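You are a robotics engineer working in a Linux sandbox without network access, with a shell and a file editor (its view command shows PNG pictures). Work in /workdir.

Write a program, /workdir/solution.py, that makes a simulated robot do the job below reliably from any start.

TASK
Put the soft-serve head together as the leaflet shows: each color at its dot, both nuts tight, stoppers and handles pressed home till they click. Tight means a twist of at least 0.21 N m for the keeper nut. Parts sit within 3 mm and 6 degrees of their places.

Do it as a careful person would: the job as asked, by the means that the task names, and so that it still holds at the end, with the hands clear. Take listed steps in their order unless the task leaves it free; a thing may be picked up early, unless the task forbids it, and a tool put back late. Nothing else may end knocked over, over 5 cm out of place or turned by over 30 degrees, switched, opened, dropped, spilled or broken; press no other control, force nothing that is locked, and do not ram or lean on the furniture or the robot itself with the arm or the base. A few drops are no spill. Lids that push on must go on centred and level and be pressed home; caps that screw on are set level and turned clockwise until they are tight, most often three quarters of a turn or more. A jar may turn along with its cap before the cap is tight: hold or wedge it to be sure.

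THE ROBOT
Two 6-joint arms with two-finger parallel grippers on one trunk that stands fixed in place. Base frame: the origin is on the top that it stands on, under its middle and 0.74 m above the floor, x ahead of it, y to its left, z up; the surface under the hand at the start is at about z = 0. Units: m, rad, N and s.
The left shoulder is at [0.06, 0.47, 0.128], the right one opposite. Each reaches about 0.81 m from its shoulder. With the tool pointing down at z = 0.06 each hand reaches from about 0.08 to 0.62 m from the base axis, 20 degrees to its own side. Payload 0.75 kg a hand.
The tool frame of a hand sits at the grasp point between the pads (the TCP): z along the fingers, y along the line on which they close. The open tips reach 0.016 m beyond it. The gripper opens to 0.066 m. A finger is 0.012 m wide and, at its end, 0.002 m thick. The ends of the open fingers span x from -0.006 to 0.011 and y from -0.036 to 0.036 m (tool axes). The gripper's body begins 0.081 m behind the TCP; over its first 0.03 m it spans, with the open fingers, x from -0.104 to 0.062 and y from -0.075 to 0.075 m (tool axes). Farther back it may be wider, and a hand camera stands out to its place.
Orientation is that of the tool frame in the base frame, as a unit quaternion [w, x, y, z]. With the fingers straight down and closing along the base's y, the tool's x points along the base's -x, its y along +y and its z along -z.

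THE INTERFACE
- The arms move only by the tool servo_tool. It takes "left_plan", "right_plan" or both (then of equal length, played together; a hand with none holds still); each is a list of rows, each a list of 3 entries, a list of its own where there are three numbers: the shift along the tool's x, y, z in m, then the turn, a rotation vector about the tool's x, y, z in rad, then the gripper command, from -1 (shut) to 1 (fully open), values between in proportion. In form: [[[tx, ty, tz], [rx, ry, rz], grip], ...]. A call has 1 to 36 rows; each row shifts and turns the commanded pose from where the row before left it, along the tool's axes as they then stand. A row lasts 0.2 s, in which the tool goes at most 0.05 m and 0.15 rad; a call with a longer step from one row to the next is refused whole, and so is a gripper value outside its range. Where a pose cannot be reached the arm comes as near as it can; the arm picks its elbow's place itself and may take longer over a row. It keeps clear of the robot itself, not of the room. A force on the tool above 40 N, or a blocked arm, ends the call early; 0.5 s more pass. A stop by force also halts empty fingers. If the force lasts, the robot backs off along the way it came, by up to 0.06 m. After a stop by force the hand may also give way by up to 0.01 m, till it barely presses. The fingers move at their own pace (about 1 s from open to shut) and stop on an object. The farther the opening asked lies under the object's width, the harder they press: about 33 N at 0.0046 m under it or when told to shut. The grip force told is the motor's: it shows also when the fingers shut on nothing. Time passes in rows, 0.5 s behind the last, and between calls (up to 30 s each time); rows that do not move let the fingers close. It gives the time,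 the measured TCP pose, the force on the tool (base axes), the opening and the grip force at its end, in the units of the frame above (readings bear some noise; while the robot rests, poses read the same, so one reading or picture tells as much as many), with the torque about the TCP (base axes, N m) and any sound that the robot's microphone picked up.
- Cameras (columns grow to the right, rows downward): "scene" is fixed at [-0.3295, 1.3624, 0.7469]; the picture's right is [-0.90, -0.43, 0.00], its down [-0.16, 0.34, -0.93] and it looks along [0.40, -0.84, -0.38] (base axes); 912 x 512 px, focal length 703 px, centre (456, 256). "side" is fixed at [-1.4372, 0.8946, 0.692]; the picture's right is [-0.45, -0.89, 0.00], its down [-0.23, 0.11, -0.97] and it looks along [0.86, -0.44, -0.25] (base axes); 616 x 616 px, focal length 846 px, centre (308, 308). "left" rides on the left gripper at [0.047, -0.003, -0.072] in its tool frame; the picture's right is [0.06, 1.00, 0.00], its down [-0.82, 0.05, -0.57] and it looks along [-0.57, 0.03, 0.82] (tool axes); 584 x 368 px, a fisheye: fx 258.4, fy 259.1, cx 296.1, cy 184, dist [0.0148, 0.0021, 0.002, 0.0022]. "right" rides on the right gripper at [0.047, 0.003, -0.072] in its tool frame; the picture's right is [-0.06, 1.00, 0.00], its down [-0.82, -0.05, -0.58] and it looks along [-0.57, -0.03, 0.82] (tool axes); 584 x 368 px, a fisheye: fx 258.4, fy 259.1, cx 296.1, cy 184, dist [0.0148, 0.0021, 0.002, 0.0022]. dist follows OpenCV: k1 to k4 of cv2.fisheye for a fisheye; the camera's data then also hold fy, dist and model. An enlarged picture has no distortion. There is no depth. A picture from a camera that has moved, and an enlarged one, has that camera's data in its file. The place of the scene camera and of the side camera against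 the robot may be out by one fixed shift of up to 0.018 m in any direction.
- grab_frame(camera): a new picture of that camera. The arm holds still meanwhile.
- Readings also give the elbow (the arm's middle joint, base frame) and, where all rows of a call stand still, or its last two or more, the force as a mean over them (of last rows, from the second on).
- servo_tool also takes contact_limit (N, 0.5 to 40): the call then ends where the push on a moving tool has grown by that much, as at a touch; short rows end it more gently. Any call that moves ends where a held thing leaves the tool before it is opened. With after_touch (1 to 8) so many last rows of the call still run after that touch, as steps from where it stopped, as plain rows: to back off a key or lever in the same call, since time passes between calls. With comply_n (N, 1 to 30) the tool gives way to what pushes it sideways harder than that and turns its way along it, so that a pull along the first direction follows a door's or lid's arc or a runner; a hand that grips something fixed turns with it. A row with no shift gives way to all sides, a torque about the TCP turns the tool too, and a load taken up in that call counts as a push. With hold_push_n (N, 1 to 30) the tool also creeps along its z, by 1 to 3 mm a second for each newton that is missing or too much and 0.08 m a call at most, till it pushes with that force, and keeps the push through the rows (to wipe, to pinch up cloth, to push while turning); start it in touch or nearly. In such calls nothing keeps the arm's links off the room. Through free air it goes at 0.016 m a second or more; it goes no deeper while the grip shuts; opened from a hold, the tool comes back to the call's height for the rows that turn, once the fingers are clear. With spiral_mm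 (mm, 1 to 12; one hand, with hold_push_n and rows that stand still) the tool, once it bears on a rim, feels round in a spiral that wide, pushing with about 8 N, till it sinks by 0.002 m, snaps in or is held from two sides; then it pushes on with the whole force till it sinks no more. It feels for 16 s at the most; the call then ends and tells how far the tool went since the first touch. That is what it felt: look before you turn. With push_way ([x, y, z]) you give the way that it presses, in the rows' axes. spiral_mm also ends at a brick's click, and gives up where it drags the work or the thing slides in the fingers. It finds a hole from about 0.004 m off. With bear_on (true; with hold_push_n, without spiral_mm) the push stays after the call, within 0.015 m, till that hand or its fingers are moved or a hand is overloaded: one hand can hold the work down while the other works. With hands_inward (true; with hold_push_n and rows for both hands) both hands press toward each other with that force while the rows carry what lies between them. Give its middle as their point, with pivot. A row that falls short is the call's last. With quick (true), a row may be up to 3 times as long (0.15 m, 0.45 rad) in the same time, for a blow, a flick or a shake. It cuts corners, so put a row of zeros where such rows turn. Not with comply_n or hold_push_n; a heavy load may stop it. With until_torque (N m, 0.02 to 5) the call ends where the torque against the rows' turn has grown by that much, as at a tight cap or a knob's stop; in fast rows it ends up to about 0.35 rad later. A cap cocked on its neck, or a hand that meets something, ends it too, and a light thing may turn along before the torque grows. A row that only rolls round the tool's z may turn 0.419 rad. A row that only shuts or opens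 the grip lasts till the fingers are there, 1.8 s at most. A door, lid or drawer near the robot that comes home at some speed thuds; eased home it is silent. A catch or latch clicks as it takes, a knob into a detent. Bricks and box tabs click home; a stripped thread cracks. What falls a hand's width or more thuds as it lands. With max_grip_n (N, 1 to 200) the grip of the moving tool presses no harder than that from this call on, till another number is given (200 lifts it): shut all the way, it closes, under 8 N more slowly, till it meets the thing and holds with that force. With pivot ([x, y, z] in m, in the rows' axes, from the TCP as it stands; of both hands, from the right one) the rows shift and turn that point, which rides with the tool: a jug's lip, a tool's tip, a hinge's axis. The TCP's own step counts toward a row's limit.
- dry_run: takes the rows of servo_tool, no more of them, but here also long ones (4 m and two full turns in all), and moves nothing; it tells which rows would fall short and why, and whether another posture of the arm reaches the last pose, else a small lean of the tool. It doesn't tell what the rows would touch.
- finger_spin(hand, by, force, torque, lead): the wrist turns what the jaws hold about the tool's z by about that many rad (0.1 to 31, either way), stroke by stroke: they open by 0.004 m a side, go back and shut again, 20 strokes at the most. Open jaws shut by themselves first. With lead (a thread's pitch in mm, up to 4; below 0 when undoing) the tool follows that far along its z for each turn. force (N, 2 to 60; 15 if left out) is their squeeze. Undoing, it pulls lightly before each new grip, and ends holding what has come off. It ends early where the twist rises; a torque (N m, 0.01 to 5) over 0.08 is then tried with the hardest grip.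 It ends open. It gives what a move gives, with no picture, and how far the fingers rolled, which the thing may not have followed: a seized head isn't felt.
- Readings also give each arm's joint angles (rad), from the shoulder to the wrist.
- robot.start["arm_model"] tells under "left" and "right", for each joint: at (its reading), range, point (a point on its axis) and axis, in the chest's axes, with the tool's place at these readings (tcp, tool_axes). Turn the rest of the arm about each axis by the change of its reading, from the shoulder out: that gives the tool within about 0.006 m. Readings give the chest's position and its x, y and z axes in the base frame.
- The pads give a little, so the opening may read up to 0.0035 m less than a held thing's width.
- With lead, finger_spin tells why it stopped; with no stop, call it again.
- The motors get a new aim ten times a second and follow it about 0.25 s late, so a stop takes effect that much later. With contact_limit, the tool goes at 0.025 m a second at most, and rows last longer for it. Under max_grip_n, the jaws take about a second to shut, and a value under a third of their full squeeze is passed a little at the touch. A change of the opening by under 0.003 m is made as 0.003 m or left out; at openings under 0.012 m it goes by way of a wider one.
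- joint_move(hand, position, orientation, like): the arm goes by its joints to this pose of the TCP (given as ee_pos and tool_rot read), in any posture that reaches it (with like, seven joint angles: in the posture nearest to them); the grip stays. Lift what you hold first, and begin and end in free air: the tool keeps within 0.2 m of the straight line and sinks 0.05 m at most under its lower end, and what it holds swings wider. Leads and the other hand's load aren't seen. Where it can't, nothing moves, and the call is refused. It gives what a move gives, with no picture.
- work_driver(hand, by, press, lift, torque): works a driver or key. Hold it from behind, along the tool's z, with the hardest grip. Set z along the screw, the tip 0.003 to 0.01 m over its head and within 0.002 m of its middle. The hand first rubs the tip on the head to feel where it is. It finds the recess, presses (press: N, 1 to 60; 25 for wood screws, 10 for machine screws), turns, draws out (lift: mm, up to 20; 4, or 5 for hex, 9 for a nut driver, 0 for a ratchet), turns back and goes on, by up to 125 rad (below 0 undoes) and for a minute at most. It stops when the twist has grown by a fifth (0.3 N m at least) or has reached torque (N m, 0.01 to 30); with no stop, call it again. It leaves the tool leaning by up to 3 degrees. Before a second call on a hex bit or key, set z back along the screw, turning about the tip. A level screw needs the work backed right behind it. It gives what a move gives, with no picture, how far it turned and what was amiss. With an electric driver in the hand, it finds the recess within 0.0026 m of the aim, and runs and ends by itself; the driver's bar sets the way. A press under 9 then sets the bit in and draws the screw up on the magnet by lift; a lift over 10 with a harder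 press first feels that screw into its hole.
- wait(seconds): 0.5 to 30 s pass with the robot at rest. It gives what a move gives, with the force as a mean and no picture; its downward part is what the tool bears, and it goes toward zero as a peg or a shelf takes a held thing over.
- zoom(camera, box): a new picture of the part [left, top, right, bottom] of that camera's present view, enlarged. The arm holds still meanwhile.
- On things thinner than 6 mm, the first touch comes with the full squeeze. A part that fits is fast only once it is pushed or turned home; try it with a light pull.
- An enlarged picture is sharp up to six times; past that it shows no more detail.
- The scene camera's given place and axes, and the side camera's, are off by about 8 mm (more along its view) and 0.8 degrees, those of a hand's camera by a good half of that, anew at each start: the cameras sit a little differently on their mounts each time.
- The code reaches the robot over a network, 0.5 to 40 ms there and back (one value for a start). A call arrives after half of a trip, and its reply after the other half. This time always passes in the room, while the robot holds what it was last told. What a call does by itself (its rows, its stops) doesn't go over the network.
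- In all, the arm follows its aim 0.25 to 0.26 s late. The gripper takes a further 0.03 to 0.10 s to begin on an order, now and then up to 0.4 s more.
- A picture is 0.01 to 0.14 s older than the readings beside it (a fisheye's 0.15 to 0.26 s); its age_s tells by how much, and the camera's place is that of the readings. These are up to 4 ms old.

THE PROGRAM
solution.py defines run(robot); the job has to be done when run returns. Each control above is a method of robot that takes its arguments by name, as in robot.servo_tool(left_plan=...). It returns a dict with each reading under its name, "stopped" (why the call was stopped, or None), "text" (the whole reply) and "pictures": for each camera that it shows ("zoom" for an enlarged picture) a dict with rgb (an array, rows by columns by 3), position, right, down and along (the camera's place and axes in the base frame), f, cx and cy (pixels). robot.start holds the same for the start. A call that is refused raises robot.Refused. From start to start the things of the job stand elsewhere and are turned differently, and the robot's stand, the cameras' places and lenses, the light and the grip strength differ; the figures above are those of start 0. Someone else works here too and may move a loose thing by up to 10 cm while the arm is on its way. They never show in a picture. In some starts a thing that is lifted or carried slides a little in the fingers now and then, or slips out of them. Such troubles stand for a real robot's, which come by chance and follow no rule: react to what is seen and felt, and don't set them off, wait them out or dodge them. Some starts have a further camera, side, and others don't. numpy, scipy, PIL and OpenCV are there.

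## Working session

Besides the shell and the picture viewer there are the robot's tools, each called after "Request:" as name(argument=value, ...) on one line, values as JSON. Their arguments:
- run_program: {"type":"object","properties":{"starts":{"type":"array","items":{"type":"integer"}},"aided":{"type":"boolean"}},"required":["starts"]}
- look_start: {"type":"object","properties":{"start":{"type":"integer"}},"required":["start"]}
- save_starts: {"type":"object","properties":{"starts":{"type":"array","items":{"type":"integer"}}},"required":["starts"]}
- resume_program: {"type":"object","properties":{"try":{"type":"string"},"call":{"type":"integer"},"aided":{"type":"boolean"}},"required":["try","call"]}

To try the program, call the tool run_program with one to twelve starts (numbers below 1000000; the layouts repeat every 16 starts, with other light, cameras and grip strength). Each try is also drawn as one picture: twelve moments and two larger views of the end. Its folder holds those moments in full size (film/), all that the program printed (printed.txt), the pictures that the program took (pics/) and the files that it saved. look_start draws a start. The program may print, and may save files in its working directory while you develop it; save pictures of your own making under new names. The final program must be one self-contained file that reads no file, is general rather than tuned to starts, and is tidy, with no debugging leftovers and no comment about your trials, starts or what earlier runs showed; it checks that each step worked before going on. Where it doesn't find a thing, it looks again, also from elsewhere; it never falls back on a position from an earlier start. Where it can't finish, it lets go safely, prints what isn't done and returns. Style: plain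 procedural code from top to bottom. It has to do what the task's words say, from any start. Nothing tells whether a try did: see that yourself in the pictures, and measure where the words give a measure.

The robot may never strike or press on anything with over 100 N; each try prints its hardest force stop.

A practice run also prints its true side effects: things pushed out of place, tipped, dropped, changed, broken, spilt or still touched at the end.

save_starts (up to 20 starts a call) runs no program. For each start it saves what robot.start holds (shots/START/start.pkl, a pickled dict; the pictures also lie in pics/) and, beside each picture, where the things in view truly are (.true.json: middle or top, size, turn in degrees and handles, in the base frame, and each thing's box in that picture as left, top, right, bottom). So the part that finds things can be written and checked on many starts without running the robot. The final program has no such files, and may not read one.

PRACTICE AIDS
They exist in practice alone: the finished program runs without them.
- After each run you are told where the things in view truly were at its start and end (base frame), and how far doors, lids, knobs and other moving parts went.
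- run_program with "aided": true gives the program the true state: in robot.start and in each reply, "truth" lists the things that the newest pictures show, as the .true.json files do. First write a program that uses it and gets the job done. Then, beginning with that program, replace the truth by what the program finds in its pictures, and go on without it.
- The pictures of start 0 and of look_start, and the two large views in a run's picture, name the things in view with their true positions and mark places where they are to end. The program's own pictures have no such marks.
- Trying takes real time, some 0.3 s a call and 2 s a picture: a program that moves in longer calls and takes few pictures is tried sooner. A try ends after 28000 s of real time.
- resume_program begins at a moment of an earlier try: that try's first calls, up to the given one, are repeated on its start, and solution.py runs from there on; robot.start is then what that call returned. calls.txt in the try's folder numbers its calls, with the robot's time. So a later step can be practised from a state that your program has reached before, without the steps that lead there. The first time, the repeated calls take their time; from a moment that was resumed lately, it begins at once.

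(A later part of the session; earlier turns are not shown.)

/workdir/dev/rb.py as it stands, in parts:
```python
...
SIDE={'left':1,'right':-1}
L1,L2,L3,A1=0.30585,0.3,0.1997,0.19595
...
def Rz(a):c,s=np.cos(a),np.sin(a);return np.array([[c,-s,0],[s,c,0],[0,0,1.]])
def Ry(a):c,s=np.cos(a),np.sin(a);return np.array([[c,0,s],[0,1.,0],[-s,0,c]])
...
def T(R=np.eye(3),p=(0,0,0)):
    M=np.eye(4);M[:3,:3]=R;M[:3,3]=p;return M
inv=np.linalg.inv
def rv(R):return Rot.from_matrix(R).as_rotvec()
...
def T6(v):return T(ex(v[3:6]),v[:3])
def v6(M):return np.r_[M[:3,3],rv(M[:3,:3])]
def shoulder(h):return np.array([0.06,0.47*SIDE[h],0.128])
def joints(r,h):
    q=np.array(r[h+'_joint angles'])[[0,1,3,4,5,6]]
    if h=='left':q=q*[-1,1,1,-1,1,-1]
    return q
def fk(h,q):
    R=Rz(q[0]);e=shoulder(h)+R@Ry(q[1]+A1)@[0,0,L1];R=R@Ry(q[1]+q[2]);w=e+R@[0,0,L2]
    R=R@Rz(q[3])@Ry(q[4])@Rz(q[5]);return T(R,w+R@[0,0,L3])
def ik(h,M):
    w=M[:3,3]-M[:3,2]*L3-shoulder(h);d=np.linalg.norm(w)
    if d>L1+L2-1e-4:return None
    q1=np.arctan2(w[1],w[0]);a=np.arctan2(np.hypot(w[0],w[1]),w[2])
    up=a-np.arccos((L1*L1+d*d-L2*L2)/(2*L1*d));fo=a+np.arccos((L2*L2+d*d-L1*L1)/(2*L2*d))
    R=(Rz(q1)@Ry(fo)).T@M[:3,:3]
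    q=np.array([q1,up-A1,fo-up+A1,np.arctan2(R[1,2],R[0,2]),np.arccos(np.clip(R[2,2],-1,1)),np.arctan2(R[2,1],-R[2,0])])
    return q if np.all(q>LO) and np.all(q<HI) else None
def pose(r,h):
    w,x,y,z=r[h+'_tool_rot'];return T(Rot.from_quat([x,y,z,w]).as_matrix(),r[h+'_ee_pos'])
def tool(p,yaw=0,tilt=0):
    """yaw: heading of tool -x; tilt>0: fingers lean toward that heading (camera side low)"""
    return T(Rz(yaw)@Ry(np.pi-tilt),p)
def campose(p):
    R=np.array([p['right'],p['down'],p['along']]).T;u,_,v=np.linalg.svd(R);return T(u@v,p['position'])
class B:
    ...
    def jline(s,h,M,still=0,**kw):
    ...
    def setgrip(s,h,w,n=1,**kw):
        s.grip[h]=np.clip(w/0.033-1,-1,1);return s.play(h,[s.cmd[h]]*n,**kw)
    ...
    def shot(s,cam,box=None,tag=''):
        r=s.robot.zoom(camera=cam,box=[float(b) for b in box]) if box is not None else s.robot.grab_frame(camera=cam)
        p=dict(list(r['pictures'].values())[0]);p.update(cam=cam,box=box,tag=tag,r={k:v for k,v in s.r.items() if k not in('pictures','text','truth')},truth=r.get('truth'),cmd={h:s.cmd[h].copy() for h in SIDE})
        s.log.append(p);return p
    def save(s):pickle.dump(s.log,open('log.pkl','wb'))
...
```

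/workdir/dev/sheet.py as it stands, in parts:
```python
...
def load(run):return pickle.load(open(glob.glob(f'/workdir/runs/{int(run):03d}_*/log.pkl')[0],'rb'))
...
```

View /workdir/view/a.png

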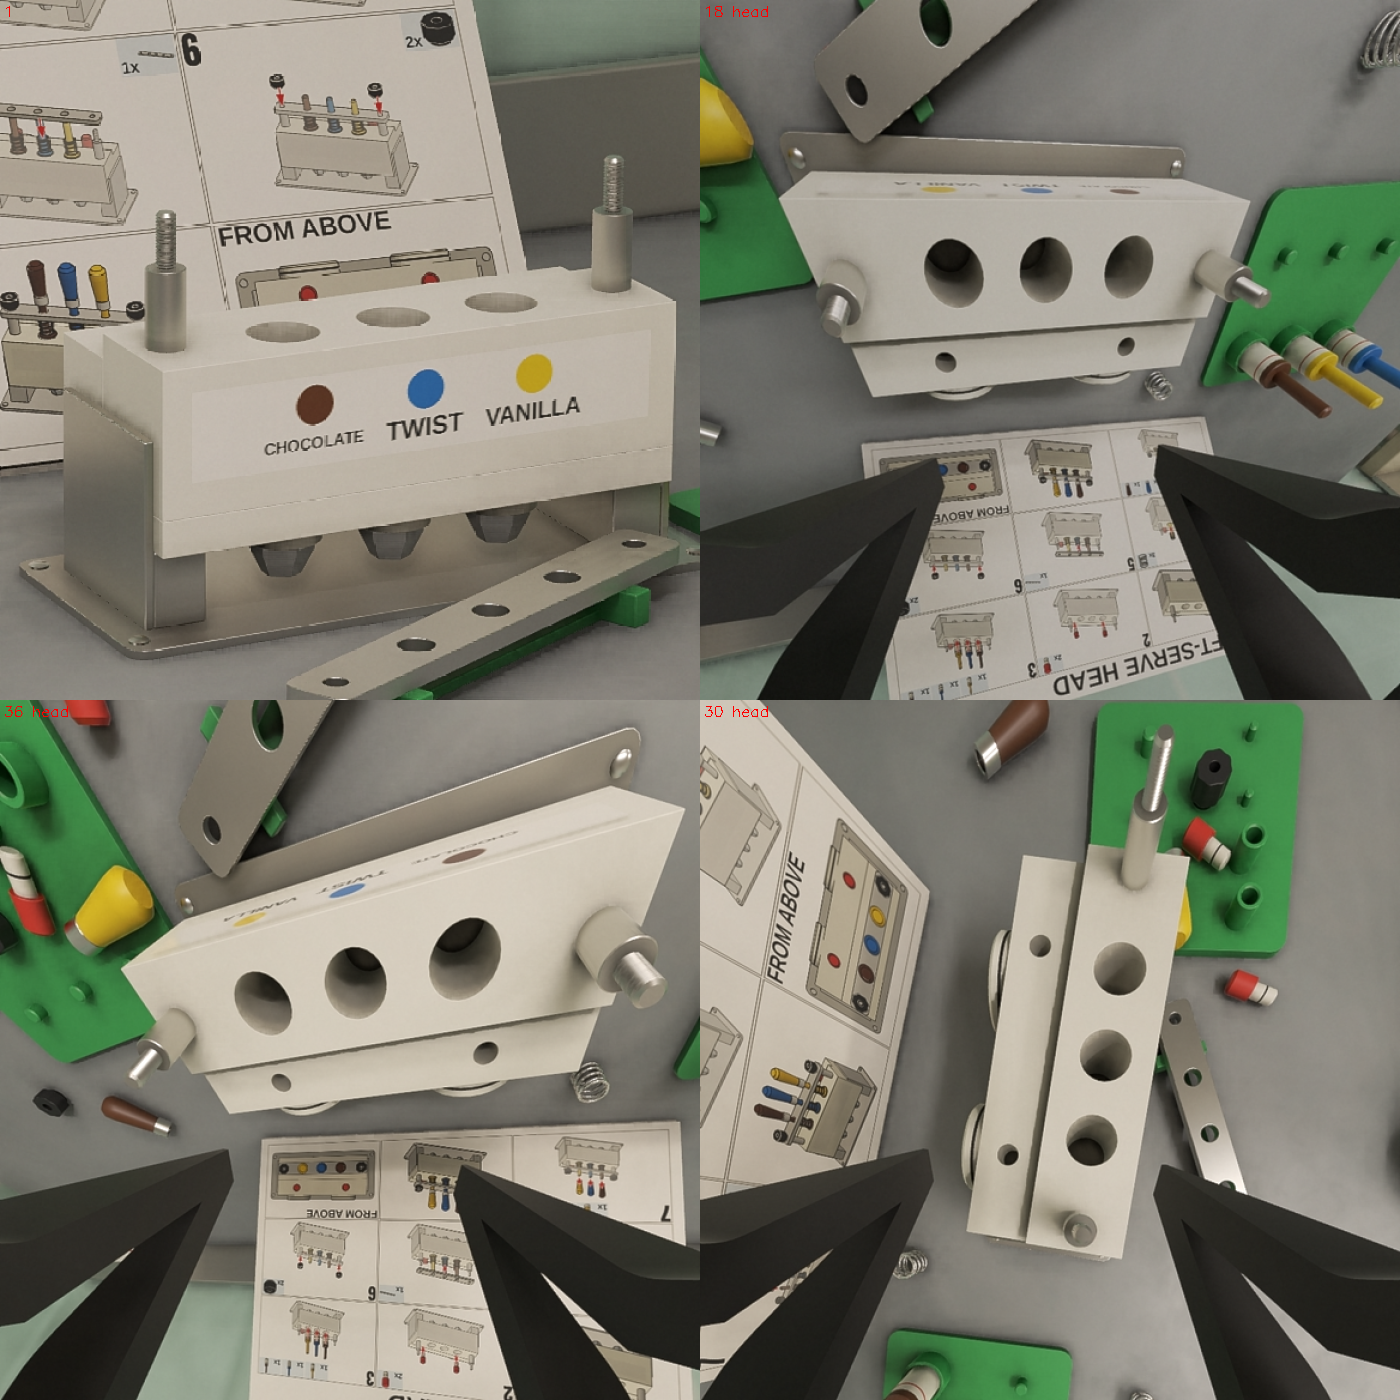

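```bash
cd /workdir; cat > dev/ba0.py <<'E'
import sys; sys.path.insert(0,'dev')
from rb import *; from sheet import load
from scipy.optimize import least_squares
np.set_printoptions(precision=4,suppress=True,linewidth=200)
L=load(4)
G0=dict(s=.048,top=.115,hx=.027,hy=.115,py=.098,sh=.148,st=.172,lz=.105,lx=.058,kx=.043,ky=.06,bot=.04,dz=.095,ly=.115)
def pts(g):
    g=type('G',(),g)
    return dict(bl=(0,g.s,g.top),bm=(0,0,g.top),br=(0,-g.s,g.top),fl=(-g.hx,g.hy,g.top),fr=(-g.hx,-g.hy,g.top),rl=(g.hx,g.hy,g.top),rr=(g.hx,-g.hy,g.top),
    pl=(0,g.py,g.top),pr=(0,-g.py,g.top),shl=(0,g.py,g.sh),shr=(0,-g.py,g.sh),stl=(0,g.py,g.st),str=(0,-g.py,g.st),ll=(g.lx,g.ly,g.lz),lr=(g.lx,-g.ly,g.lz),kl=(g.kx,g.ky,g.lz),kr=(g.kx,-g.ky,g.lz),
    ul=(-g.hx,g.hy,g.bot),ur=(-g.hx,-g.hy,g.bot),dl=(-g.hx,g.s,g.dz),dm=(-g.hx,0,g.dz),dr=(-g.hx,-g.s,g.dz),B0=(g.py,0,0),B1=(g.s,0,0),B2=(0,0,0),B3=(-g.s,0,0),B4=(-g.py,0,0))
O={1:((0,0),616,dict(bl=(282,331),bm=(393,316),br=(501,302),fl=(161,371),fr=(675,301),rl=(102,334),pl=(167,346),shl=(166,268),stl=(166,211),pr=(612,287),shr=(612,210),str=(613,156),ul=(161,558),ur=(669,480),ll=(65,334),dl=(315,404),dm=(426,388),dr=(533,373),B4=(335,681),B3=(415,645),B2=(490,610),B1=(562,576),B0=(633,544))),
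18:((700,0),584,dict(br=(954,272),bm=(1045,269),bl=(1129,267),fr=(779,199),fl=(1249,200),rl=(1207,317),rr=(829,344),kr=(945,362),kl=(1126,346),lr=(870,397),ll=(1182,364),str=(833,322),stl=(1261,298),B0=(857,89),B1=(935,20))),
36:((0,700),584,dict(br=(263,1003),bm=(355,983),bl=(465,958),fr=(122,968),fl=(686,809),rr=(183,1075),kr=(281,1082),kl=(485,1052),lr=(229,1113),ll=(579,1071),str=(136,1076),stl=(651,991),B0=(212,828),B1=(267,724))),
30:((700,700),584,dict(br=(1120,969),bm=(1106,1055),bl=(1092,1139),fr=(1189,856),rr=(1088,846),rl=(1027,1243),fl=(1121,1258),kr=(1040,945),kl=(1008,1154),lr=(1023,856),ll=(967,1230),str=(1165,733),stl=(1081,1231),B0=(1175,1018),B1=(1192,1077),B2=(1210,1134)))}
bar=T(Rz(np.radians(-63)),[.23,.008,.022])
def res(x):
    g=dict(zip(G0,x[:len(G0)]));P=pts(g);h=x[len(G0):len(G0)+3];H=T(Rz(h[2]),[h[0],h[1],0]);D=x[len(G0)+3:].reshape(-1,6);out=[]
    for d,(i,(o,n,ob)) in zip(D,O.items()):
        p=L[i];C=inv(campose(p)@T6(d))
        for k,u in ob.items():
            v=C@(bar if k[0]=='B' else H)@np.r_[P[k],1];out+=list(p['f']*v[:2]/v[2]+[p['cx'],p['cy']]-(np.array(u)-o+.5)*n/700)
        out+=list(d/[.01,.01,.01,.05,.05,.05])
    return np.array(out)
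r=least_squares(res,np.r_[list(G0.values()),.35,0,0,np.zeros(24)],loss='soft_l1')
print({k:round(v*1000,1) for k,v in zip(G0,r.x)},r.x[len(G0):len(G0)+3]);print(r.x[len(G0)+3:].reshape(-1,6),np.std(r.fun),np.abs(r.fun).max())
E
python3 dev/ba0.py | sed 's/np.float64//g'
```

```text
{'s': (48.2), 'top': (110.4), 'hx': (27.4), 'hy': (112.4), 'py': (97.7), 'sh': (142.3), 'st': (164.7), 'lz': (100.4), 'lx': (66.1), 'kx': (48.3), 'ky': (62.3), 'bot': (35.4), 'dz': (88.7), 'ly': (112.2)} [0.3299 0.0002 0.0054]
[[ 0.0045 -0.0039  0.0007  0.0018 -0.0065 -0.0101]
 [ 0.0069  0.0039 -0.0024 -0.0134  0.0146  0.0324]
 [-0.0019 -0.      0.0001  0.0064  0.017  -0.0528]
 [ 0.0043  0.0012 -0.0004  0.0174  0.0151 -0.0546]] 1.2900075964697049 10.357017432886508
```

```bash
cd /workdir; cat > dev/ba1.py <<'E'
import sys; sys.path.insert(0,'/workdir/dev')
from rb import *; from sheet import load,sheet
from scipy.optimize import least_squares
np.set_printoptions(precision=4,suppress=True,linewidth=200)
G0=dict(s=.048,rb=.0147,hx=.027,hx2=.027,hy=.112,lz=.100,lx=.066,kx=.048,ky=.062,rk=.0067)
def model(g):
    g=type('G',(),g);P=[];N=[];top=.110
    def circ(c,r,n):
        a=np.arange(n)*2*np.pi/n;d=np.c_[np.cos(a),np.sin(a),0*a];P.append(c+r*d);N.append(-d)
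    def seg(a,b,nn,n):
        t=np.linspace(.04,.96,n)[:,None];P.append(np.array(a)*(1-t)+np.array(b)*t);N.append(np.tile(nn,(n,1)))
    for y in(-1,0,1):circ([0,y*g.s,top],g.rb,30)
    for y in(-1,1):
        circ([g.kx,y*g.ky,g.lz],g.rk,16)
        seg([-g.hx,y*g.hy,top],[g.hx2,y*g.hy,top],[0,y,0],12);seg([g.hx2+.005,y*g.hy,g.lz],[g.lx,y*g.hy,g.lz],[0,y,0],8)
    seg([-g.hx,-g.hy,top],[-g.hx,g.hy,top],[-1,0,0],30);seg([g.hx2,-g.hy,top],[g.hx2,g.hy,top],[1,0,0],30);seg([g.lx,-g.hy,g.lz],[g.lx,g.hy,g.lz],[1,0,0],30)
    return np.vstack(P),np.vstack(N)
def proj(p,C,P):
    v=(P-C[:3,3])@C[:3,:3];return p['f']*v[:,:2]/np.maximum(v[:,2:],1e-3)+[p['cx']-.5,p['cy']-.5]
def search(p,C,P,N,R):
    if 'g' not in p:p['g']=cv2.GaussianBlur(p['rgb'].astype(np.float32).mean(2),(0,0),0.8)
    u=proj(p,C,P);t=proj(p,C,P+1e-4*np.cross(N,[0,0,1]))-u;n=np.c_[t[:,1],-t[:,0]];n/=np.linalg.norm(n,axis=1)[:,None]+1e-12
    n*=np.sign(((proj(p,C,P+1e-4*N)-u)*n).sum(1))[:,None]
    s=np.arange(-R-1.5,R+1.6,.5);xy=(u[:,None]+s[None,:,None]*n[:,None]).astype(np.float32)
    v=cv2.remap(p['g'],xy[...,0],xy[...,1],cv2.INTER_LINEAR,borderValue=np.nan);d=np.nan_to_num(v[:,:-4]-v[:,4:]);s=s[2:-2]
    k=d[:,1:-1].argmax(1)+1;i=np.arange(len(k));a,b,c=d[i,k-1],d[i,k],d[i,k+1];ok=(b>8)&(b>=a)&(b>=c)
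    o=s[k]+.25*(a-c)/(a-2*b+c-1e-9)
    return u+o[:,None]*n,n,ok
def fit(p,C,P,N,Rs=(16,10,6,4,2.5,2)):
    for R in Rs:
        e,n,ok=search(p,C,P,N,R)
        r=least_squares(lambda d:np.r_[((proj(p,C@T6(d),P[ok])-e[ok])*n[ok]).sum(1),d*30],np.zeros(6),loss='cauchy',f_scale=R/5,x_scale=.01);C=C@T6(r.x)
    return C,(np.abs(r.fun)<.7).sum()
def fit_all(L,H,g=G0):
    P,N=model(g);out=[]
    for p in L:
        best=None
        for a in(0,-.06,.06):
            M=pose(p['r'],p['cam']);r=fit(p,inv(H)@M@T(Rz(a))@inv(M)@campose(p),P,N)
            if best is None or r[1]>best[1]:best=r
        out.append(best)
    return out
if __name__=='__main__':
    L=[p for p in load(4) if p['tag']=='head'];H=T(Rz(.0054),[.33,0,0])
    F=fit_all(L,H);print([f[1] for f in F]);Cs=[f[0] for f in F];g=dict(G0)
    for it in range(2):
        P,N=model(g);E=[search(p,C,P,N,2) for p,C in zip(L,Cs)];K=[k for k in g if k!='s']
        def res(x):
            P,_=model({**g,**dict(zip(K,x))});D=x[len(K):].reshape(-1,6)
            return np.concatenate([((proj(p,C@T6(d),P[ok])-e[ok])*n[ok]).sum(1) for p,C,d,(e,n,ok) in zip(L,Cs,D,E)])
        r=least_squares(res,np.r_[[g[k] for k in K],np.zeros(6*len(L))],loss='cauchy',f_scale=.3,x_scale=.001,max_nfev=12)
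        g.update(zip(K,r.x));Cs=[C@T6(d) for C,d in zip(Cs,r.x[len(K):].reshape(-1,6))];print({k:float(round(v*1000,2)) for k,v in g.items()},np.median(np.abs(r.fun)))
    pickle.dump([(p['cam'],p['r'],campose(p),C,p['cmd']) for p,C in zip(L,Cs)],open('dev/cal4.pkl','wb'))
    for p,C in zip(L,Cs):
        h=p['cam'];M=pose(p['r'],h);X=inv(M)@campose(p);d=v6(inv(M)@H@C@inv(X));print(h[0],joints(p['r'],h).round(2),(d[:3]*1000).round(1),np.degrees(d[3:]).round(2),(X[:3,3]*1000).round(1))
E
time python3 dev/ba1.py | sed 's/np.int64//g'
```

```text
[(163), (169), (168), (172), (156), (170), (157), (142), (151), (152), (141), (163), (152), (150), (152), (75), (148), (91), (94), (158), (99), (80), (173), (179), (146), (146), (143), (147), (158), (158), (158), (167), (151), (148), (145), (142), (144), (149), (154), (150), (168), (165), (164), (162), (150), (156), (157), (156)]
{'s': 48.0, 'rb': 14.37, 'hx': 27.92, 'hx2': 28.09, 'hy': 111.91, 'lz': 100.2, 'lx': 66.09, 'kx': 48.03, 'ky': 61.98, 'rk': 6.31} 0.10022175716887094
{'s': 48.0, 'rb': 14.37, 'hx': 27.98, 'hx2': 28.12, 'hy': 111.93, 'lz': 100.19, 'lx': 66.16, 'kx': 48.08, 'ky': 62.0, 'rk': 6.31} 0.08206374090534523
r [ 1.04  0.11  1.43 -0.05  1.21 -2.88] [ 3.6 -3.2 -3.6] [-0.16  2.68  0.71] [ 47.    2.8 -72.5]
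r [ 1.13  0.28  1.18 -0.16  1.42 -2.54] [ 2.3 -4.3 -4.2] [0.67 2.61 0.94] [ 47.    2.8 -72.4]
r [ 0.94  0.35  0.94  0.14  1.59 -2.07] [-1.1 -3.6 -2.3] [1.46 1.94 1.09] [ 47.1   3.2 -72.1]
r [ 1.36  0.15  1.54 -0.58  1.17 -1.84] [-0.6 -6.9 -6.2] [2.27 1.57 0.85] [ 47.5   3.2 -72.5]
r [ 1.19  0.56  0.62 -0.23  1.77 -1.25] [-5.2 -3.1 -4.8] [2.32 0.25 1.32] [ 47.5   3.4 -72.2]
r [ 0.76  0.41  0.96  0.42  1.54 -1.15] [-4.7 -1.1 -1.1] [1.9  0.31 1.06] [ 47.2   3.6 -72. ]
r [ 1.02  0.47  0.75  0.02  1.67 -1.  ] [-5.9 -0.5 -3.1] [ 2.09 -0.32  1.19] [ 47.3   3.2 -72.3]
r [ 1.11  0.47  0.88 -0.11  1.55 -0.91] [-7.1 -0.5 -4.1] [ 2.32 -0.37  1.04] [ 47.6   3.7 -72.2]
r [ 0.86  0.34  1.14  0.29  1.35 -0.9 ] [-5.6  0.5 -2. ] [ 1.86 -0.27  0.89] [ 47.4   3.3 -72. ]
r [ 0.84  0.34  1.14  0.32  1.32 -0.58] [-5.2  2.5 -1.6] [ 1.57 -0.92  0.84] [ 47.6   3.3 -72.1]
r [ 1.09  0.23  1.36 -0.16  1.08 -0.03] [-7.   5.6 -4.4] [ 0.48 -1.89  0.68] [ 48.1   2.9 -72.3]
r [ 1.22  0.12  1.43 -0.38  1.13  0.32] [-6.2  7.1 -5.3] [-0.35 -2.07  0.75] [ 47.8   2.7 -72.4]
r [0.89 0.56 0.7  0.15 1.64 0.33] [-4.1  6.7 -2.5] [-0.06 -1.81  1.13] [ 48.    3.  -72.2]
r [ 1.14  0.49  0.75 -0.25  1.65  0.65] [-3.4  7.6 -5. ] [-0.92 -1.88  1.18] [ 48.    3.1 -72.5]
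r [ 1.31  0.28  1.31 -0.56  1.25  0.73] [-4.8  8.8 -6.3] [-1.24 -1.92  0.88] [ 48.1   2.7 -72.5]
r [ 1.16  0.49  0.81 -0.3   1.61  0.9 ] [ 2.2 29.  11.6] [ 8.75 -3.86  1.92] [ 48.1   2.6 -72.1]
r [ 1.03  0.3   1.12 -0.12  1.37  0.95] [-1.4  8.  -3.9] [-1.57 -1.39  0.93] [ 47.9   2.4 -72.5]
r [ 1.25  0.6   0.79 -0.52  1.61  0.96] [ 5.4 -0.8 13.5] [-1.01 -5.78  1.27] [ 47.6   2.4 -72.7]
r [ 1.02  0.44  0.92 -0.11  1.51  0.99] [ 8.8 11.6  6.1] [ 0.9  -6.04  0.82] [ 47.9   2.1 -72.5]
r [0.6  0.52 0.92 0.57 1.63 1.31] [0.1 5.9 0.6] [-1.48 -0.84  1.23] [ 48.1   2.2 -71.9]
r [ 1.11  0.5   0.9  -0.28  1.55  1.37] [5.4 3.9 2.3] [-2.71 -3.95  1.16] [ 48.    2.4 -72.6]
r [ 1.19  0.37  1.09 -0.39  1.45  1.66] [14.8 16.7  9.1] [ 3.44 -7.65  1.8 ] [ 48.    2.5 -72.3]
r [ 1.32  0.45  0.88 -0.53  1.66  1.74] [ 2.8  7.9 -6.1] [-2.6   0.11  1.21] [ 47.3   2.3 -72.5]
r [0.66 0.48 1.01 0.51 1.58 2.14] [ 2.9  4.1 -0.4] [-2.13  0.49  1.11] [ 47.4   1.9 -72.2]
l [-0.81  0.17  1.48 -0.34  1.14 -2.75] [-0.4  6.8  2.1] [ 0.62  0.85 -2.69] [ 47.8  -4.5 -72.1]
l [-1.1   0.26  1.2   0.19  1.37 -2.75] [1.5 7.  1.6] [ 0.33  0.48 -2.92] [ 46.8  -4.3 -71.2]
l [-1.13  0.48  0.84  0.24  1.66 -2.54] [2.2 6.4 2.1] [ 0.37  0.52 -2.73] [ 46.8  -4.4 -71.4]
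l [-1.08  0.32  1.05  0.16  1.5  -2.46] [2.5 6.4 1.6] [ 0.54  0.5  -2.82] [ 46.9  -4.5 -71. ]
l [-0.8   0.08  1.64 -0.36  0.97 -2.27] [1.9 5.5 1.1] [ 1.15  0.62 -3.1 ] [ 47.   -4.4 -71.2]
l [-0.89  0.18  1.42 -0.15  1.15 -2.21] [2.5 5.4 1.6] [ 1.    0.52 -3.05] [ 46.6  -4.5 -71.8]
l [-0.81  0.54  0.72 -0.25  1.73 -2.  ] [2.6 5.3 2. ] [ 1.13  0.6  -2.66] [ 46.8  -4.2 -71.8]
l [-0.6   0.41  1.12 -0.6   1.52 -1.96] [2.1 4.6 2. ] [ 1.18  0.76 -2.74] [ 46.9  -4.4 -72.3]
l [-0.65  0.48  0.89 -0.49  1.64 -1.78] [3.1 4.4 1.5] [ 1.36  0.54 -2.71] [ 46.2  -4.2 -71.8]
l [-0.96  0.56  0.67 -0.02  1.7  -1.35] [4.1 2.1 1.9] [ 1.33 -0.03 -2.69] [ 45.6  -3.  -71.6]
l [-1.1   0.41  1.01  0.22  1.4  -0.8 ] [ 2.3 -0.5  1.4] [ 1.07 -0.28 -2.92] [ 46.4  -1.9 -71.1]
l [-1.09  0.62  0.61  0.18  1.68 -0.67] [ 2.1 -0.6  1.8] [ 1.12 -0.35 -2.72] [ 46.1  -2.  -71.2]
l [-1.04  0.59  0.68  0.1   1.64 -0.6 ] [ 1.4 -0.9  1.6] [ 1.14 -0.51 -2.75] [ 46.7  -1.8 -71.5]
l [-1.14  0.32  1.02  0.18  1.44  0.14] [-1.7 -2.3  1.8] [ 0.69 -0.85 -2.84] [ 47.6  -0.8 -71.3]
l [-1.38  0.35  1.14  0.53  1.46  1.63] [-5.8  4.4  1.6] [ 0.15 -0.6  -2.79] [ 48.7  -3.  -71. ]
l [-1.37  0.42  1.11  0.53  1.48  1.74] [-5.1  4.9  1.6] [ 0.12 -0.61 -2.79] [ 49.   -3.5 -70.9]
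l [-1.06  0.46  0.73  0.04  1.73  2.02] [-4.9  5.   2.4] [-0.38 -0.34 -2.66] [ 49.2  -3.5 -71.6]
l [-1.09  0.35  1.01  0.08  1.52  2.15] [-4.4  5.8  2. ] [-0.29 -0.22 -2.83] [ 48.9  -3.9 -71.3]
l [-1.08  0.4   0.91  0.07  1.61  2.54] [-3.   6.8  2.2] [-0.32  0.08 -2.78] [ 48.4  -4.1 -71.5]
l [-1.01  0.24  1.15 -0.02  1.44  2.55] [-3.3  6.9  2.1] [-0.29  0.16 -2.88] [ 48.5  -4.1 -71.8]
l [-1.09 -0.16  1.99  0.2   0.58  2.65] [-1.   6.9  1.3] [ 0.38  0.37 -3.21] [ 48.   -4.5 -71.4]
l [-1.16  0.15  1.39  0.24  1.23  2.78] [-1.8  7.7  1.6] [ 0.01  0.17 -2.97] [ 48.   -4.8 -71.4]
l [-1.08  0.19  1.29  0.1   1.32  2.88] [-1.6  7.5  1.7] [ 0.01  0.33 -2.94] [ 48.2  -4.1 -71.2]
l [-0.91  0.5   0.84 -0.18  1.67  2.9 ] [-1.9  6.7  2.5] [-0.23  0.47 -2.71] [ 48.5  -4.2 -71.9]
real	0m22.937s
user	0m27.735s
sys	0m0.486s
```

```bash
cd /workdir; cat > dev/cal1.py <<'E'
import sys; sys.path.insert(0,'/workdir/dev')
from rb import *
from scipy.optimize import least_squares
np.set_printoptions(precision=2,suppress=True,linewidth=200)
D=pickle.load(open('dev/cal4.pkl','rb'));D=[d for i,d in enumerate(D) if i not in(15,17,18,20,21)]
def frames(h,q,dl=np.zeros(3)):
    R=Rz(q[0]);s=shoulder(h);e=s+R@Ry(q[1]+A1)@[0,0,L1+dl[0]];y=R[:,1];R=R@Ry(q[1]+q[2]);w=e+R@[0,0,L2+dl[1]];f=R[:,2]
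    R=R@Rz(q[3]);y2=R[:,1];R=R@Ry(q[4])@Rz(q[5]);return T(R,w+R@[0,0,L3+dl[2]]),[s,s,e,w,w,w],[np.array([0,0,1.]),y,y,f,y2,R[:,2]]
def grav(h,q):
    M,P,A=frames(h,q);ms=[(1,.8,(P[1]*.3+P[2]*.7)),(2,.7,(P[2]*.4+P[3]*.6)),(5,1.0,P[3]+M[:3,:3]@[-.01,0,.09])]
    return np.array([sum(np.cross(c-P[j],[0,0,-9.8*m])@A[j] for k,m,c in ms if k>=j) for j in range(6)])
Xn={h:T6(np.mean([v6(inv(pose(d[1],h))@d[2]) for d in D if d[0]==h],0)) for h in SIDE}
for h in SIDE:
  print(h,'cam vs tool reading, world mm');print(np.array([(d[2][:3,3]-(pose(d[1],h)@[.0475,-.003*SIDE[h],-.072,1])[:3])*1000 for d in D if d[0]==h])[::3].T)
  print('cmd-q mrad');print(np.array([(ik(h,d[4][h])-ik(h,pose(d[1],h)))*1000 for d in D if d[0]==h]).T.round(0))
for src in('tool','cam','joints'):
  Q=[ik(d[0],pose(d[1],d[0])) if src=='tool' else ik(d[0],d[2]@inv(Xn[d[0]])) if src=='cam' else joints(d[1],d[0]) for d in D];Gv=[grav(d[0],q) for d,q in zip(D,Q)]
  Fr=[ik(d[0],d[4][d[0]])-ik(d[0],pose(d[1],d[0])) for d in D]
  for use in('oX','oXg','oXgb','oXgbl','oXgblf'):
    sig=np.r_[[.04]*6,[.004]*3,[.01]*3,[.02 if 'g' in use else 1e-7]*6,[.005 if 'b' in use else 1e-7]*6,[.003 if 'l' in use else 1e-7]*3,[.5 if 'f' in use else 1e-7]*6]
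    def res(x):
        H=T(Rz(x[2]*.01),[.33+x[0]*.01,x[1]*.01,0]);out=[]
        for (h,r,c,C,_),q,g,fr in zip(D,Q,Gv,Fr):
            p=x[3:].reshape(2,-1)[int(h=='left')]*sig;S=T(p=shoulder(h))
            M=S@T6(p[18:24])@inv(S)@frames(h,q+p[:6]+p[12:18]*g+p[27:33]*fr,p[24:27])[0]
            out.append(v6(inv(M)@H@C@inv(Xn[h]@T6(p[6:12])))/[2e-4,2e-4,2e-4,1.5e-3,1.5e-3,1.5e-3])
        return np.r_[np.ravel(out),x[3:]]
    r=least_squares(res,np.zeros(3+2*len(sig)),max_nfev=6);e=r.fun[:6*len(D)].reshape(-1,6)
    print(src,use,'rms mm',e[:,:3].std(0)*.2,'mrad',e[:,3:].std(0)*1.5,'head',r.x[:3]*10)
    if src=='cam' and use in('oXg','oXgblf'):print(r.x[3:].reshape(2,-1)*sig*1000)
E
time python3 dev/cal1.py
```

```text
left cam vs tool reading, world mm
[[ 1.5   1.76  1.37  1.83  1.35  1.84  1.4   1.82]
 [ 0.42  0.24  0.05  0.65  0.7   0.56  0.5   0.71]
 [-0.12 -0.58 -0.36 -0.3  -0.32 -0.21 -0.4  -0.2 ]]
cmd-q mrad
[[-10.  -3.  -3.  -0.  -1.  -4.   0.  -3.  -6.  -1.   0.   2.  -4.   3.   1.   7.   1.  -3.   3.  -4.   2.   6.   3.  -1.]
 [ 11.  13.   6. -14. -14.  11.  11. -24.   8.   2. -22.  19. -23. -17.   7.   6.  13. -12.   5.  -5.  -1.  10.  12.  22.]
 [-18. -16.  -5.   3.  11. -13.  -9.  14.  -8.   2.  10. -28.   9.   6.   4.  -6. -13.  -4.  -0. -10.  -3.  -7. -12. -31.]
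 [  8.   2.  -0.  -3.  -0.   2.   1.  -0.   5.   2.  -1.  -0.  -1.  -2.   2.  -5.  -2.   3.  -1.   1.  -0.  -6.  -7.  -3.]
 [  1.  12.   3.  -6. -14.   4.   4. -12.  -1.  -5. -11.  14.  -8. -10.  -2.  -2.  -0.   1.  -3.   1.  -4.  -2.   3.  17.]
 [-18.   1.   1.   4.   5.   1.   2.   5.   3.   9.   6.   6.   1.  10.   3.   6.   3.   1.   2.  -6.   4.   7.   3.  -0.]]
right cam vs tool reading, world mm
[[-0.64 -0.2  -0.31 -0.29 -0.42 -0.5  -1.03]
 [-0.32 -0.3   0.   -0.06 -0.35 -0.67 -0.33]
 [ 0.24  0.4   0.24  0.11  0.14  0.2   0.36]]
cmd-q mrad
[[ -3.  -1.  -4.   3.  -6.   2.   1.  -3.  -1.  -4.  -7.  -5.   0.  -4.  -2.   3.   9.  -8.  -0.]
 [  3.   5.   1. -19.   8. -17.  14. -15. -13.   0. -22. -12.   6. -32. -22. -21.  12.   3.   2.]
 [ -4.  -9.   1.   6.  -9.   1. -21.   1.  -7.   2.   7.  -0.  -2.  32.  10.  13.  -9.   0.  11.]
 [  5.  -0.   3.  -1.   6.   1.  -1.  -1.   4.   3.   7.   7.   5.   3.  -2.   3.  -1.   3.   0.]
 [ -5.   4.   2.  -2.   3.  -0.  12.  -4.   3.  -4.  -3.  -1.   0. -13.  -8. -13.   1.   0.  -7.]
 [-10.   4.   3.   6.   4.  -1.   5.   9.   0.   3.  -6.  -9.   1.   6.   0.   1.  13.  -1.   2.]]
tool oX rms mm [0.26 0.25 0.27] mrad [1.34 1.42 1.01] head [ 4.07 -0.06  0.52]
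tool oXg rms mm [0.25 0.24 0.26] mrad [1.34 1.29 1.06] head [ 4.31 -0.36  0.43]
tool oXgb rms mm [0.2  0.21 0.15] mrad [1.22 0.96 0.99] head [ 3.66 -0.01  2.93]
tool oXgbl rms mm [0.2  0.21 0.14] mrad [1.22 0.97 0.99] head [ 2.81 -1.48  1.56]
tool oXgblf rms mm [0.19 0.21 0.13] mrad [1.21 0.95 0.9 ] head [ 2.67 -1.08  1.98]
cam oX rms mm [0.29 0.29 0.32] mrad [1.48 1.25 0.92] head [ 4.66 -0.34 -2.05]
cam oXg rms mm [0.29 0.28 0.3 ] mrad [1.42 1.2  0.98] head [ 5.03 -0.62 -2.41]
[[  4.26  -1.21  -3.1  -16.76 -37.23  29.24   1.76   2.11  -1.27   6.11  -0.21   1.44   0.    -0.04   0.85   1.61   3.11   1.9    0.     0.     0.     0.     0.    -0.     0.     0.     0.     0.
    0.     0.     0.    -0.     0.  ]
 [  3.78   4.15 -10.2  -11.9  -11.79 -34.22   2.92  -1.07   2.53  -3.03  -5.88  -7.81   0.    -0.19   1.58  -3.5    0.45   7.86   0.    -0.     0.     0.    -0.    -0.     0.     0.     0.     0.
   -0.     0.    -0.     0.    -0.  ]]
cam oXgb rms mm [0.22 0.21 0.18] mrad [1.08 0.84 0.95] head [ 4.44 -0.54  0.48]
cam oXgbl rms mm [0.22 0.21 0.17] mrad [1.08 0.83 0.95] head [ 3.68 -2.37 -1.24]
cam oXgblf rms mm [0.2  0.21 0.17] mrad [1.06 0.87 0.67] head [ 3.47 -1.65 -0.52]
[[   3.71   -6.72   -4.48  -17.67  -36.73   26.5     1.8     2.87   -2.17    6.2    -0.27    1.18    0.      0.18    1.7     1.      1.51    1.24   -0.14    2.3    -0.68   -0.29    2.82    0.06
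    -1.84   -1.26   -1.2    -7.39   16.35   19.9    58.32   74.05   56.7 ]
 [   4.77    1.07    6.25  -15.15  -12.22  -35.78    3.02    0.01    1.11   -3.16   -4.92   -7.29    0.      0.08   -1.26    1.6     2.08   -0.15    0.14   -2.29   -0.39    0.03   -6.74    0.07
    -0.74   -0.31    1.35    5.98  -15.78  -49.35  -39.11  -30.38 -184.25]]
joints oX rms mm [0.36 0.37 0.43] mrad [1.53 1.65 1.19] head [ 4.4  -0.07  0.67]
joints oXg rms mm [0.36 0.36 0.4 ] mrad [1.39 1.55 1.22] head [ 4.71 -0.57  0.17]
joints oXgb rms mm [0.3  0.33 0.32] mrad [1.11 1.31 1.19] head [ 3.82 -0.23  2.74]
joints oXgbl rms mm [0.3  0.33 0.32] mrad [1.13 1.32 1.19] head [ 4.45 -1.86  1.2 ]
joints oXgblf rms mm [0.26 0.32 0.31] mrad [1.13 1.38 0.9 ] head [ 4.37 -1.05  2.01]
real	0m28.455s
user	0m36.182s
sys	0m0.128s
```

```bash
cd /workdir; df -h . | tail -1; cat > solution.py <<'E'
import sys; sys.path.insert(0,'/workdir/dev')
from rb import *
def run(robot):
    b=B(robot); b.fixed=robot.start['pictures']; D=[]
    def rec(h,tag): D.append((h,tag,b.cmd[h].copy(),{k:v for k,v in b.r.items() if k not in('pictures','text','truth')}))
    park={h:tool([0.3,0.47*SIDE[h],0.3]) for h in SIDE}
    for h in SIDE: b.jline(h,park[h])
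    for h in SIDE:
        M=tool([0.3,0.25*SIDE[h],0.25],0,0.3)
        b.jline(h,M,still=2); q0=ik(h,M)
        for j in range(6):
            for a in (0.06,0.03,0.0,-0.06,-0.03,0):
                q=q0.copy();q[j]+=a
                b.jline(h,fk(h,q),still=3);rec(h,('j',j,a))
        for w in (0.066,0.045,0.025,0.0):
            b.setgrip(h,w,4); b.shot(h,[190,60,410,260],f'f{w}')
        b.setgrip(h,0.066,2)
        b.jline(h,park[h])
    b.save(); pickle.dump(D,open('ident.pkl','wb'))
E
```

```text
/dev/vda        252G  1.6G   80G   2% /
```

Request:
run_program(starts=[0,1,2], aided=true)

```text
start 0: the program ran to its end; ended at 125 s after 96 calls; force stops 0; side effects: none; picture: runs/005_start0/film.png
truly, at the start (base frame, m): chocolate draw valve middle [0.435, 0.255, 0.072], turned -87.0 degrees; return spring middle [0.074, 0.112, 0.015], turned 5.0 degrees; twist draw valve middle [0.43, 0.367, 0.072], turned -87.0 degrees; return spring middle [0.466, 0.158, 0.015], turned -120.0 degrees; vanilla draw valve middle [0.433, 0.311, 0.072], turned -87.0 degrees; return spring middle [0.24, 0.253, 0.015], turned -50.0 degrees; keeper bar middle [0.23, 0.008, 0.018], turned -63.0 degrees; chocolate draw handle middle [0.447, -0.299, 0.012], turned -32.0 degrees; twist draw handle middle [0.331, -0.457, 0.012], turned -95.0 degrees; vanilla draw handle middle [0.292, -0.173, 0.02], turned 0.0 degrees; prime stopper middle [0.212, -0.12, 0.009], turned -102.0 degrees; keeper nut middle [0.278, -0.269, 0.018], turned 151.0 degrees; prime stopper middle [0.271, -0.222, 0.017], turned 59.0 degrees; keeper nut middle [0.413, -0.392, 0.01], turned 25.0 degrees; bar rest middle [0.23, 0.008, 0.007], turned -63.0 degrees; handle board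 middle [0.284, -0.246, 0.015], turned -84.0 degrees
truly, at the end (base frame, m): chocolate draw valve middle [0.435, 0.255, 0.072], turned -87.0 degrees; return spring middle [0.074, 0.112, 0.015], turned 5.0 degrees; twist draw valve middle [0.43, 0.367, 0.072], turned -87.0 degrees; return spring middle [0.466, 0.158, 0.015], turned -120.0 degrees; vanilla draw valve middle [0.433, 0.311, 0.072], turned -87.0 degrees; return spring middle [0.24, 0.253, 0.015], turned -50.0 degrees; keeper bar middle [0.23, 0.008, 0.018], turned -63.0 degrees; chocolate draw handle middle [0.447, -0.299, 0.012], turned -32.0 degrees; twist draw handle middle [0.331, -0.457, 0.012], turned -95.0 degrees; vanilla draw handle middle [0.292, -0.173, 0.02], turned 0.0 degrees; prime stopper middle [0.212, -0.12, 0.009], turned -102.0 degrees; keeper nut middle [0.278, -0.269, 0.018], turned 151.0 degrees; prime stopper middle [0.271, -0.222, 0.017], turned 59.0 degrees; keeper nut middle [0.413, -0.392, 0.01], turned 25.0 degrees; valve board middle [0.391, 0.309, 0.014], turned -87.0 degrees; handle board middle [0.284, -0.246, 0.015], turned -84.0 degrees

start 1: the program ran to its end; ended at 121 s after 96 calls; force stops 0; side effects: none; picture: runs/005_start1/film.png
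truly, at the start (base frame, m): chocolate draw valve middle [0.406, 0.276, 0.072], turned -113.0 degrees; return spring middle [0.179, 0.292, 0.015], turned 133.0 degrees; twist draw valve middle [0.45, 0.379, 0.072], turned -113.0 degrees; return spring middle [0.112, 0.265, 0.015], turned -80.0 degrees; vanilla draw valve middle [0.428, 0.327, 0.072], turned -113.0 degrees; return spring middle [0.448, 0.066, 0.015], turned 76.0 degrees; keeper bar middle [0.19, 0.145, 0.018], turned -87.0 degrees; chocolate draw handle middle [0.443, -0.242, 0.02], turned -55.0 degrees; twist draw handle middle [0.521, -0.28, 0.012], turned 39.0 degrees; vanilla draw handle middle [0.389, -0.054, 0.012], turned -79.0 degrees; prime stopper middle [0.234, -0.022, 0.009], turned -91.0 degrees; keeper nut middle [0.342, -0.225, 0.018], turned -102.0 degrees; prime stopper middle [0.244, -0.189, 0.009], turned -153.0 degrees; keeper nut middle [0.216, -0.26, 0.01], turned 144.0 degrees; bar rest middle [0.19, 0.145, 0.007], turned -87.0 degrees; valve board middle [0.39, 0.344, 0.014], turned -113.0 degrees
truly, at the end (base frame, m): chocolate draw valve middle [0.406, 0.276, 0.072], turned -113.0 degrees; return spring middle [0.179, 0.292, 0.015], turned 133.0 degrees; twist draw valve middle [0.45, 0.379, 0.072], turned -113.0 degrees; return spring middle [0.112, 0.265, 0.015], turned -80.0 degrees; vanilla draw valve middle [0.428, 0.327, 0.072], turned -113.0 degrees; return spring middle [0.448, 0.066, 0.015], turned 76.0 degrees; keeper bar middle [0.19, 0.145, 0.018], turned -87.0 degrees; chocolate draw handle middle [0.443, -0.242, 0.02], turned -55.0 degrees; twist draw handle middle [0.521, -0.28, 0.012], turned 39.0 degrees; vanilla draw handle middle [0.389, -0.054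, 0.012], turned -79.0 degrees; prime stopper middle [0.234, -0.022, 0.009], turned -91.0 degrees; keeper nut middle [0.342, -0.225, 0.018], turned -102.0 degrees; prime stopper middle [0.244, -0.189, 0.009], turned -153.0 degrees; keeper nut middle [0.216, -0.26, 0.01], turned 144.0 degrees; valve board middle [0.39, 0.344, 0.014], turned -113.0 degrees; handle board middle [0.387, -0.214, 0.015], turned -102.0 degrees

start 2: the program ran to its end; ended at 124 s after 96 calls; force stops 0; side effects: none; picture: runs/005_start2/film.png
truly, at the start (base frame, m): chocolate draw valve middle [0.359, 0.222, 0.072], turned -102.0 degrees; return spring middle [0.215, 0.447, 0.015], turned 1.0 degrees; twist draw valve middle [0.382, 0.332, 0.072], turned -102.0 degrees; return spring middle [0.153, 0.201, 0.015], turned -156.0 degrees; vanilla draw valve middle [0.371, 0.277, 0.072], turned -102.0 degrees; return spring middle [0.165, 0.247, 0.015], turned 3.0 degrees; keeper bar middle [0.175, 0.029, 0.018], turned -70.0 degrees; chocolate draw handle middle [0.332, -0.225, 0.042], turned -90.0 degrees; twist draw handle middle [0.239, -0.404, 0.012], turned -94.0 degrees; vanilla draw handle middle [0.291, -0.192, 0.02], turned -133.0 degrees; prime stopper middle [0.085, -0.091, 0.009], turned 43.0 degrees; keeper nut middle [0.115, -0.229, 0.01], turned -141.0 degrees; prime stopper middle [0.152, -0.132, 0.009], turned -118.0 degrees; keeper nut middle [0.342, -0.378, 0.01], turned 28.0 degrees; valve board middle [0.329, 0.286, 0.014], turned -102.0 degrees; soft-serve head leaflet middle [0.516, -0.075, 0.133], turned -98.0 degrees
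truly, at the end (base frame, m): chocolate draw valve middle [0.359, 0.222, 0.072], turned -102.0 degrees; return spring middle [0.215, 0.447, 0.015], turned 1.0 degrees; twist draw valve middle [0.382, 0.332, 0.072], turned -102.0 degrees; return spring middle [0.153, 0.201, 0.015], turned -156.0 degrees; vanilla draw valve middle [0.371, 0.277, 0.072], turned -102.0 degrees; return spring middle [0.165, 0.247, 0.015], turned 3.0 degrees; keeper bar middle [0.175, 0.029, 0.018], turned -70.0 degrees; chocolate draw handle middle [0.332, -0.225, 0.042], turned -90.0 degrees; twist draw handle middle [0.239, -0.404, 0.012], turned -94.0 degrees; vanilla draw handle middle [0.291, -0.192, 0.02], turned -133.0 degrees; prime stopper middle [0.085, -0.091, 0.009], turned 43.0 degrees; keeper nut middle [0.115, -0.229, 0.01], turned -141.0 degrees; prime stopper middle [0.152, -0.132, 0.009], turned -118.0 degrees; keeper nut middle [0.342, -0.378, 0.01], turned 28.0 degrees; valve board middle [0.329, 0.286, 0.014], turned -102.0 degrees; handle board middle [0.29, -0.225, 0.015], turned -90.0 degrees
```

```bash
cd /workdir; ls -la --time-style=full-iso runs/00[567]*/ident.pkl; cat > dev/id1.py <<'E'
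import sys,glob; sys.path.insert(0,'/workdir/dev')
from rb import *
np.set_printoptions(precision=2,suppress=True,linewidth=200)
def jac(h,q):
    M=fk(h,q);J=[]
    for j in range(6):
        d=np.zeros(6);d[j]=1e-6;N=fk(h,q+d);J.append(np.r_[N[:3,3]-M[:3,3],rv(N[:3,:3]@M[:3,:3].T)]/1e-6)
    return np.array(J).T
for f in sorted(glob.glob('runs/00[567]*/ident.pkl')):
    D=pickle.load(open(f,'rb'))
    for h in SIDE:
        out=[]
        for j in range(6):
            e=[];t=[]
            for hh,tag,c,r in D:
                if hh==h and tag[1]==j:
                    q=ik(h,pose(r,h));e.append((ik(h,c)-q)[j]);t.append(-(jac(h,q).T@np.r_[r[h+'_mean force'],r[h+'_wrist_torque']])[j])
            s=np.array([1,-1,-1,-1,1,1]);e=np.array(e);t=np.array(t)
            out.append(((e*s).mean()*1000,(t*s).mean(),(t*s).mean()/(e*s).mean(),e.mean()*1000,t.mean(),(e*s-e.mean()*s).std()*1000))
        print(f[5:15],h,'rows: dead mrad, fric Nm, K, mean e, mean tau, sd');print(np.array(out).T)
E
python3 dev/id1.py
```

```text
-rw-r--r-- 1 agent agent 95457 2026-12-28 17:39:12.884944919 +0000 runs/005_start0/ident.pkl
-rw-r--r-- 1 agent agent 95457 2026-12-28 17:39:08.390287737 +0000 runs/005_start1/ident.pkl
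-rw-r--r-- 1 agent agent 95457 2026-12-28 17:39:10.313299569 +0000 runs/005_start2/ident.pkl
005_start0 left rows: dead mrad, fric Nm, K, mean e, mean tau, sd
[[  0.85   7.26   5.12   2.42   5.36   2.17]
 [  0.05   0.12   0.64   0.03   0.2   -0.01]
 [ 59.5   16.13 124.1   11.16  38.18  -2.4 ]
 [ -4.61   9.23 -11.12   5.18   2.8   -1.41]
 [ -0.02   0.11  -0.17  -0.    -0.09  -0.  ]
 [  4.01   3.07   4.2    2.85   3.49   3.27]]
005_start0 right rows: dead mrad, fric Nm, K, mean e, mean tau, sd
[[  1.29   7.81   5.81   3.94   6.18   2.57]
 [  0.01   0.13   0.58   0.03   0.19   0.01]
 [  8.56  16.19 100.12   6.84  30.99   2.5 ]
 [ -1.52   3.19  -9.8   -4.06  -1.09   4.96]
 [ -0.04   0.07  -0.11   0.01  -0.13   0.01]
 [  1.57   1.59   3.1    2.55   1.44   1.47]]
005_start1 left rows: dead mrad, fric Nm, K, mean e, mean tau, sd
[[  1.68   8.78   7.06   2.85   5.1    3.87]
 [ -0.01   0.18   0.72   0.01   0.17   0.01]
 [ -8.44  20.89 101.7    2.24  33.45   2.03]
 [  1.37   4.15  -8.86   0.22   1.12   0.08]
 [  0.05   0.11  -0.19   0.01  -0.1   -0.02]
 [  2.93   3.49   4.55   3.04   0.98   4.07]]
005_start1 right rows: dead mrad, fric Nm, K, mean e, mean tau, sd
[[  1.94  10.58   6.23   5.46   4.35   4.2 ]
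 [  0.03   0.18   0.73   0.08   0.07   0.01]
 [ 16.53  16.57 117.08  14.04  15.37   2.61]
 [ -6.8   -4.29  -5.2    5.85  -3.23  -2.36]
 [  0.04   0.03  -0.2   -0.01   0.07   0.  ]
 [  2.86   2.84   1.52   0.96   3.57   1.76]]
005_start2 left rows: dead mrad, fric Nm, K, mean e, mean tau, sd
[[  0.91   9.97   4.79   1.93   3.87   4.48]
 [  0.04   0.19   0.68   0.01   0.08   0.01]
 [ 46.6   19.41 141.     4.88  20.31   2.1 ]
 [  0.84  -0.13  -3.06  -0.71  -2.02   2.92]
 [ -0.01   0.03  -0.19   0.01  -0.    -0.  ]
 [  1.68   1.4    1.67   1.94   2.62   2.93]]
005_start2 right rows: dead mrad, fric Nm, K, mean e, mean tau, sd
[[  2.07   6.22   6.31   4.79   4.58   3.61]
 [  0.06   0.13   0.73   0.04   0.11   0.  ]
 [ 29.5   21.38 116.07   7.4   23.02   1.06]
 [  1.85   5.39  -6.52  -6.74   2.28   2.74]
 [ -0.04   0.06  -0.2   -0.01   0.06  -0.  ]
 [  0.89   1.32   0.85   2.52   2.73   0.81]]
```

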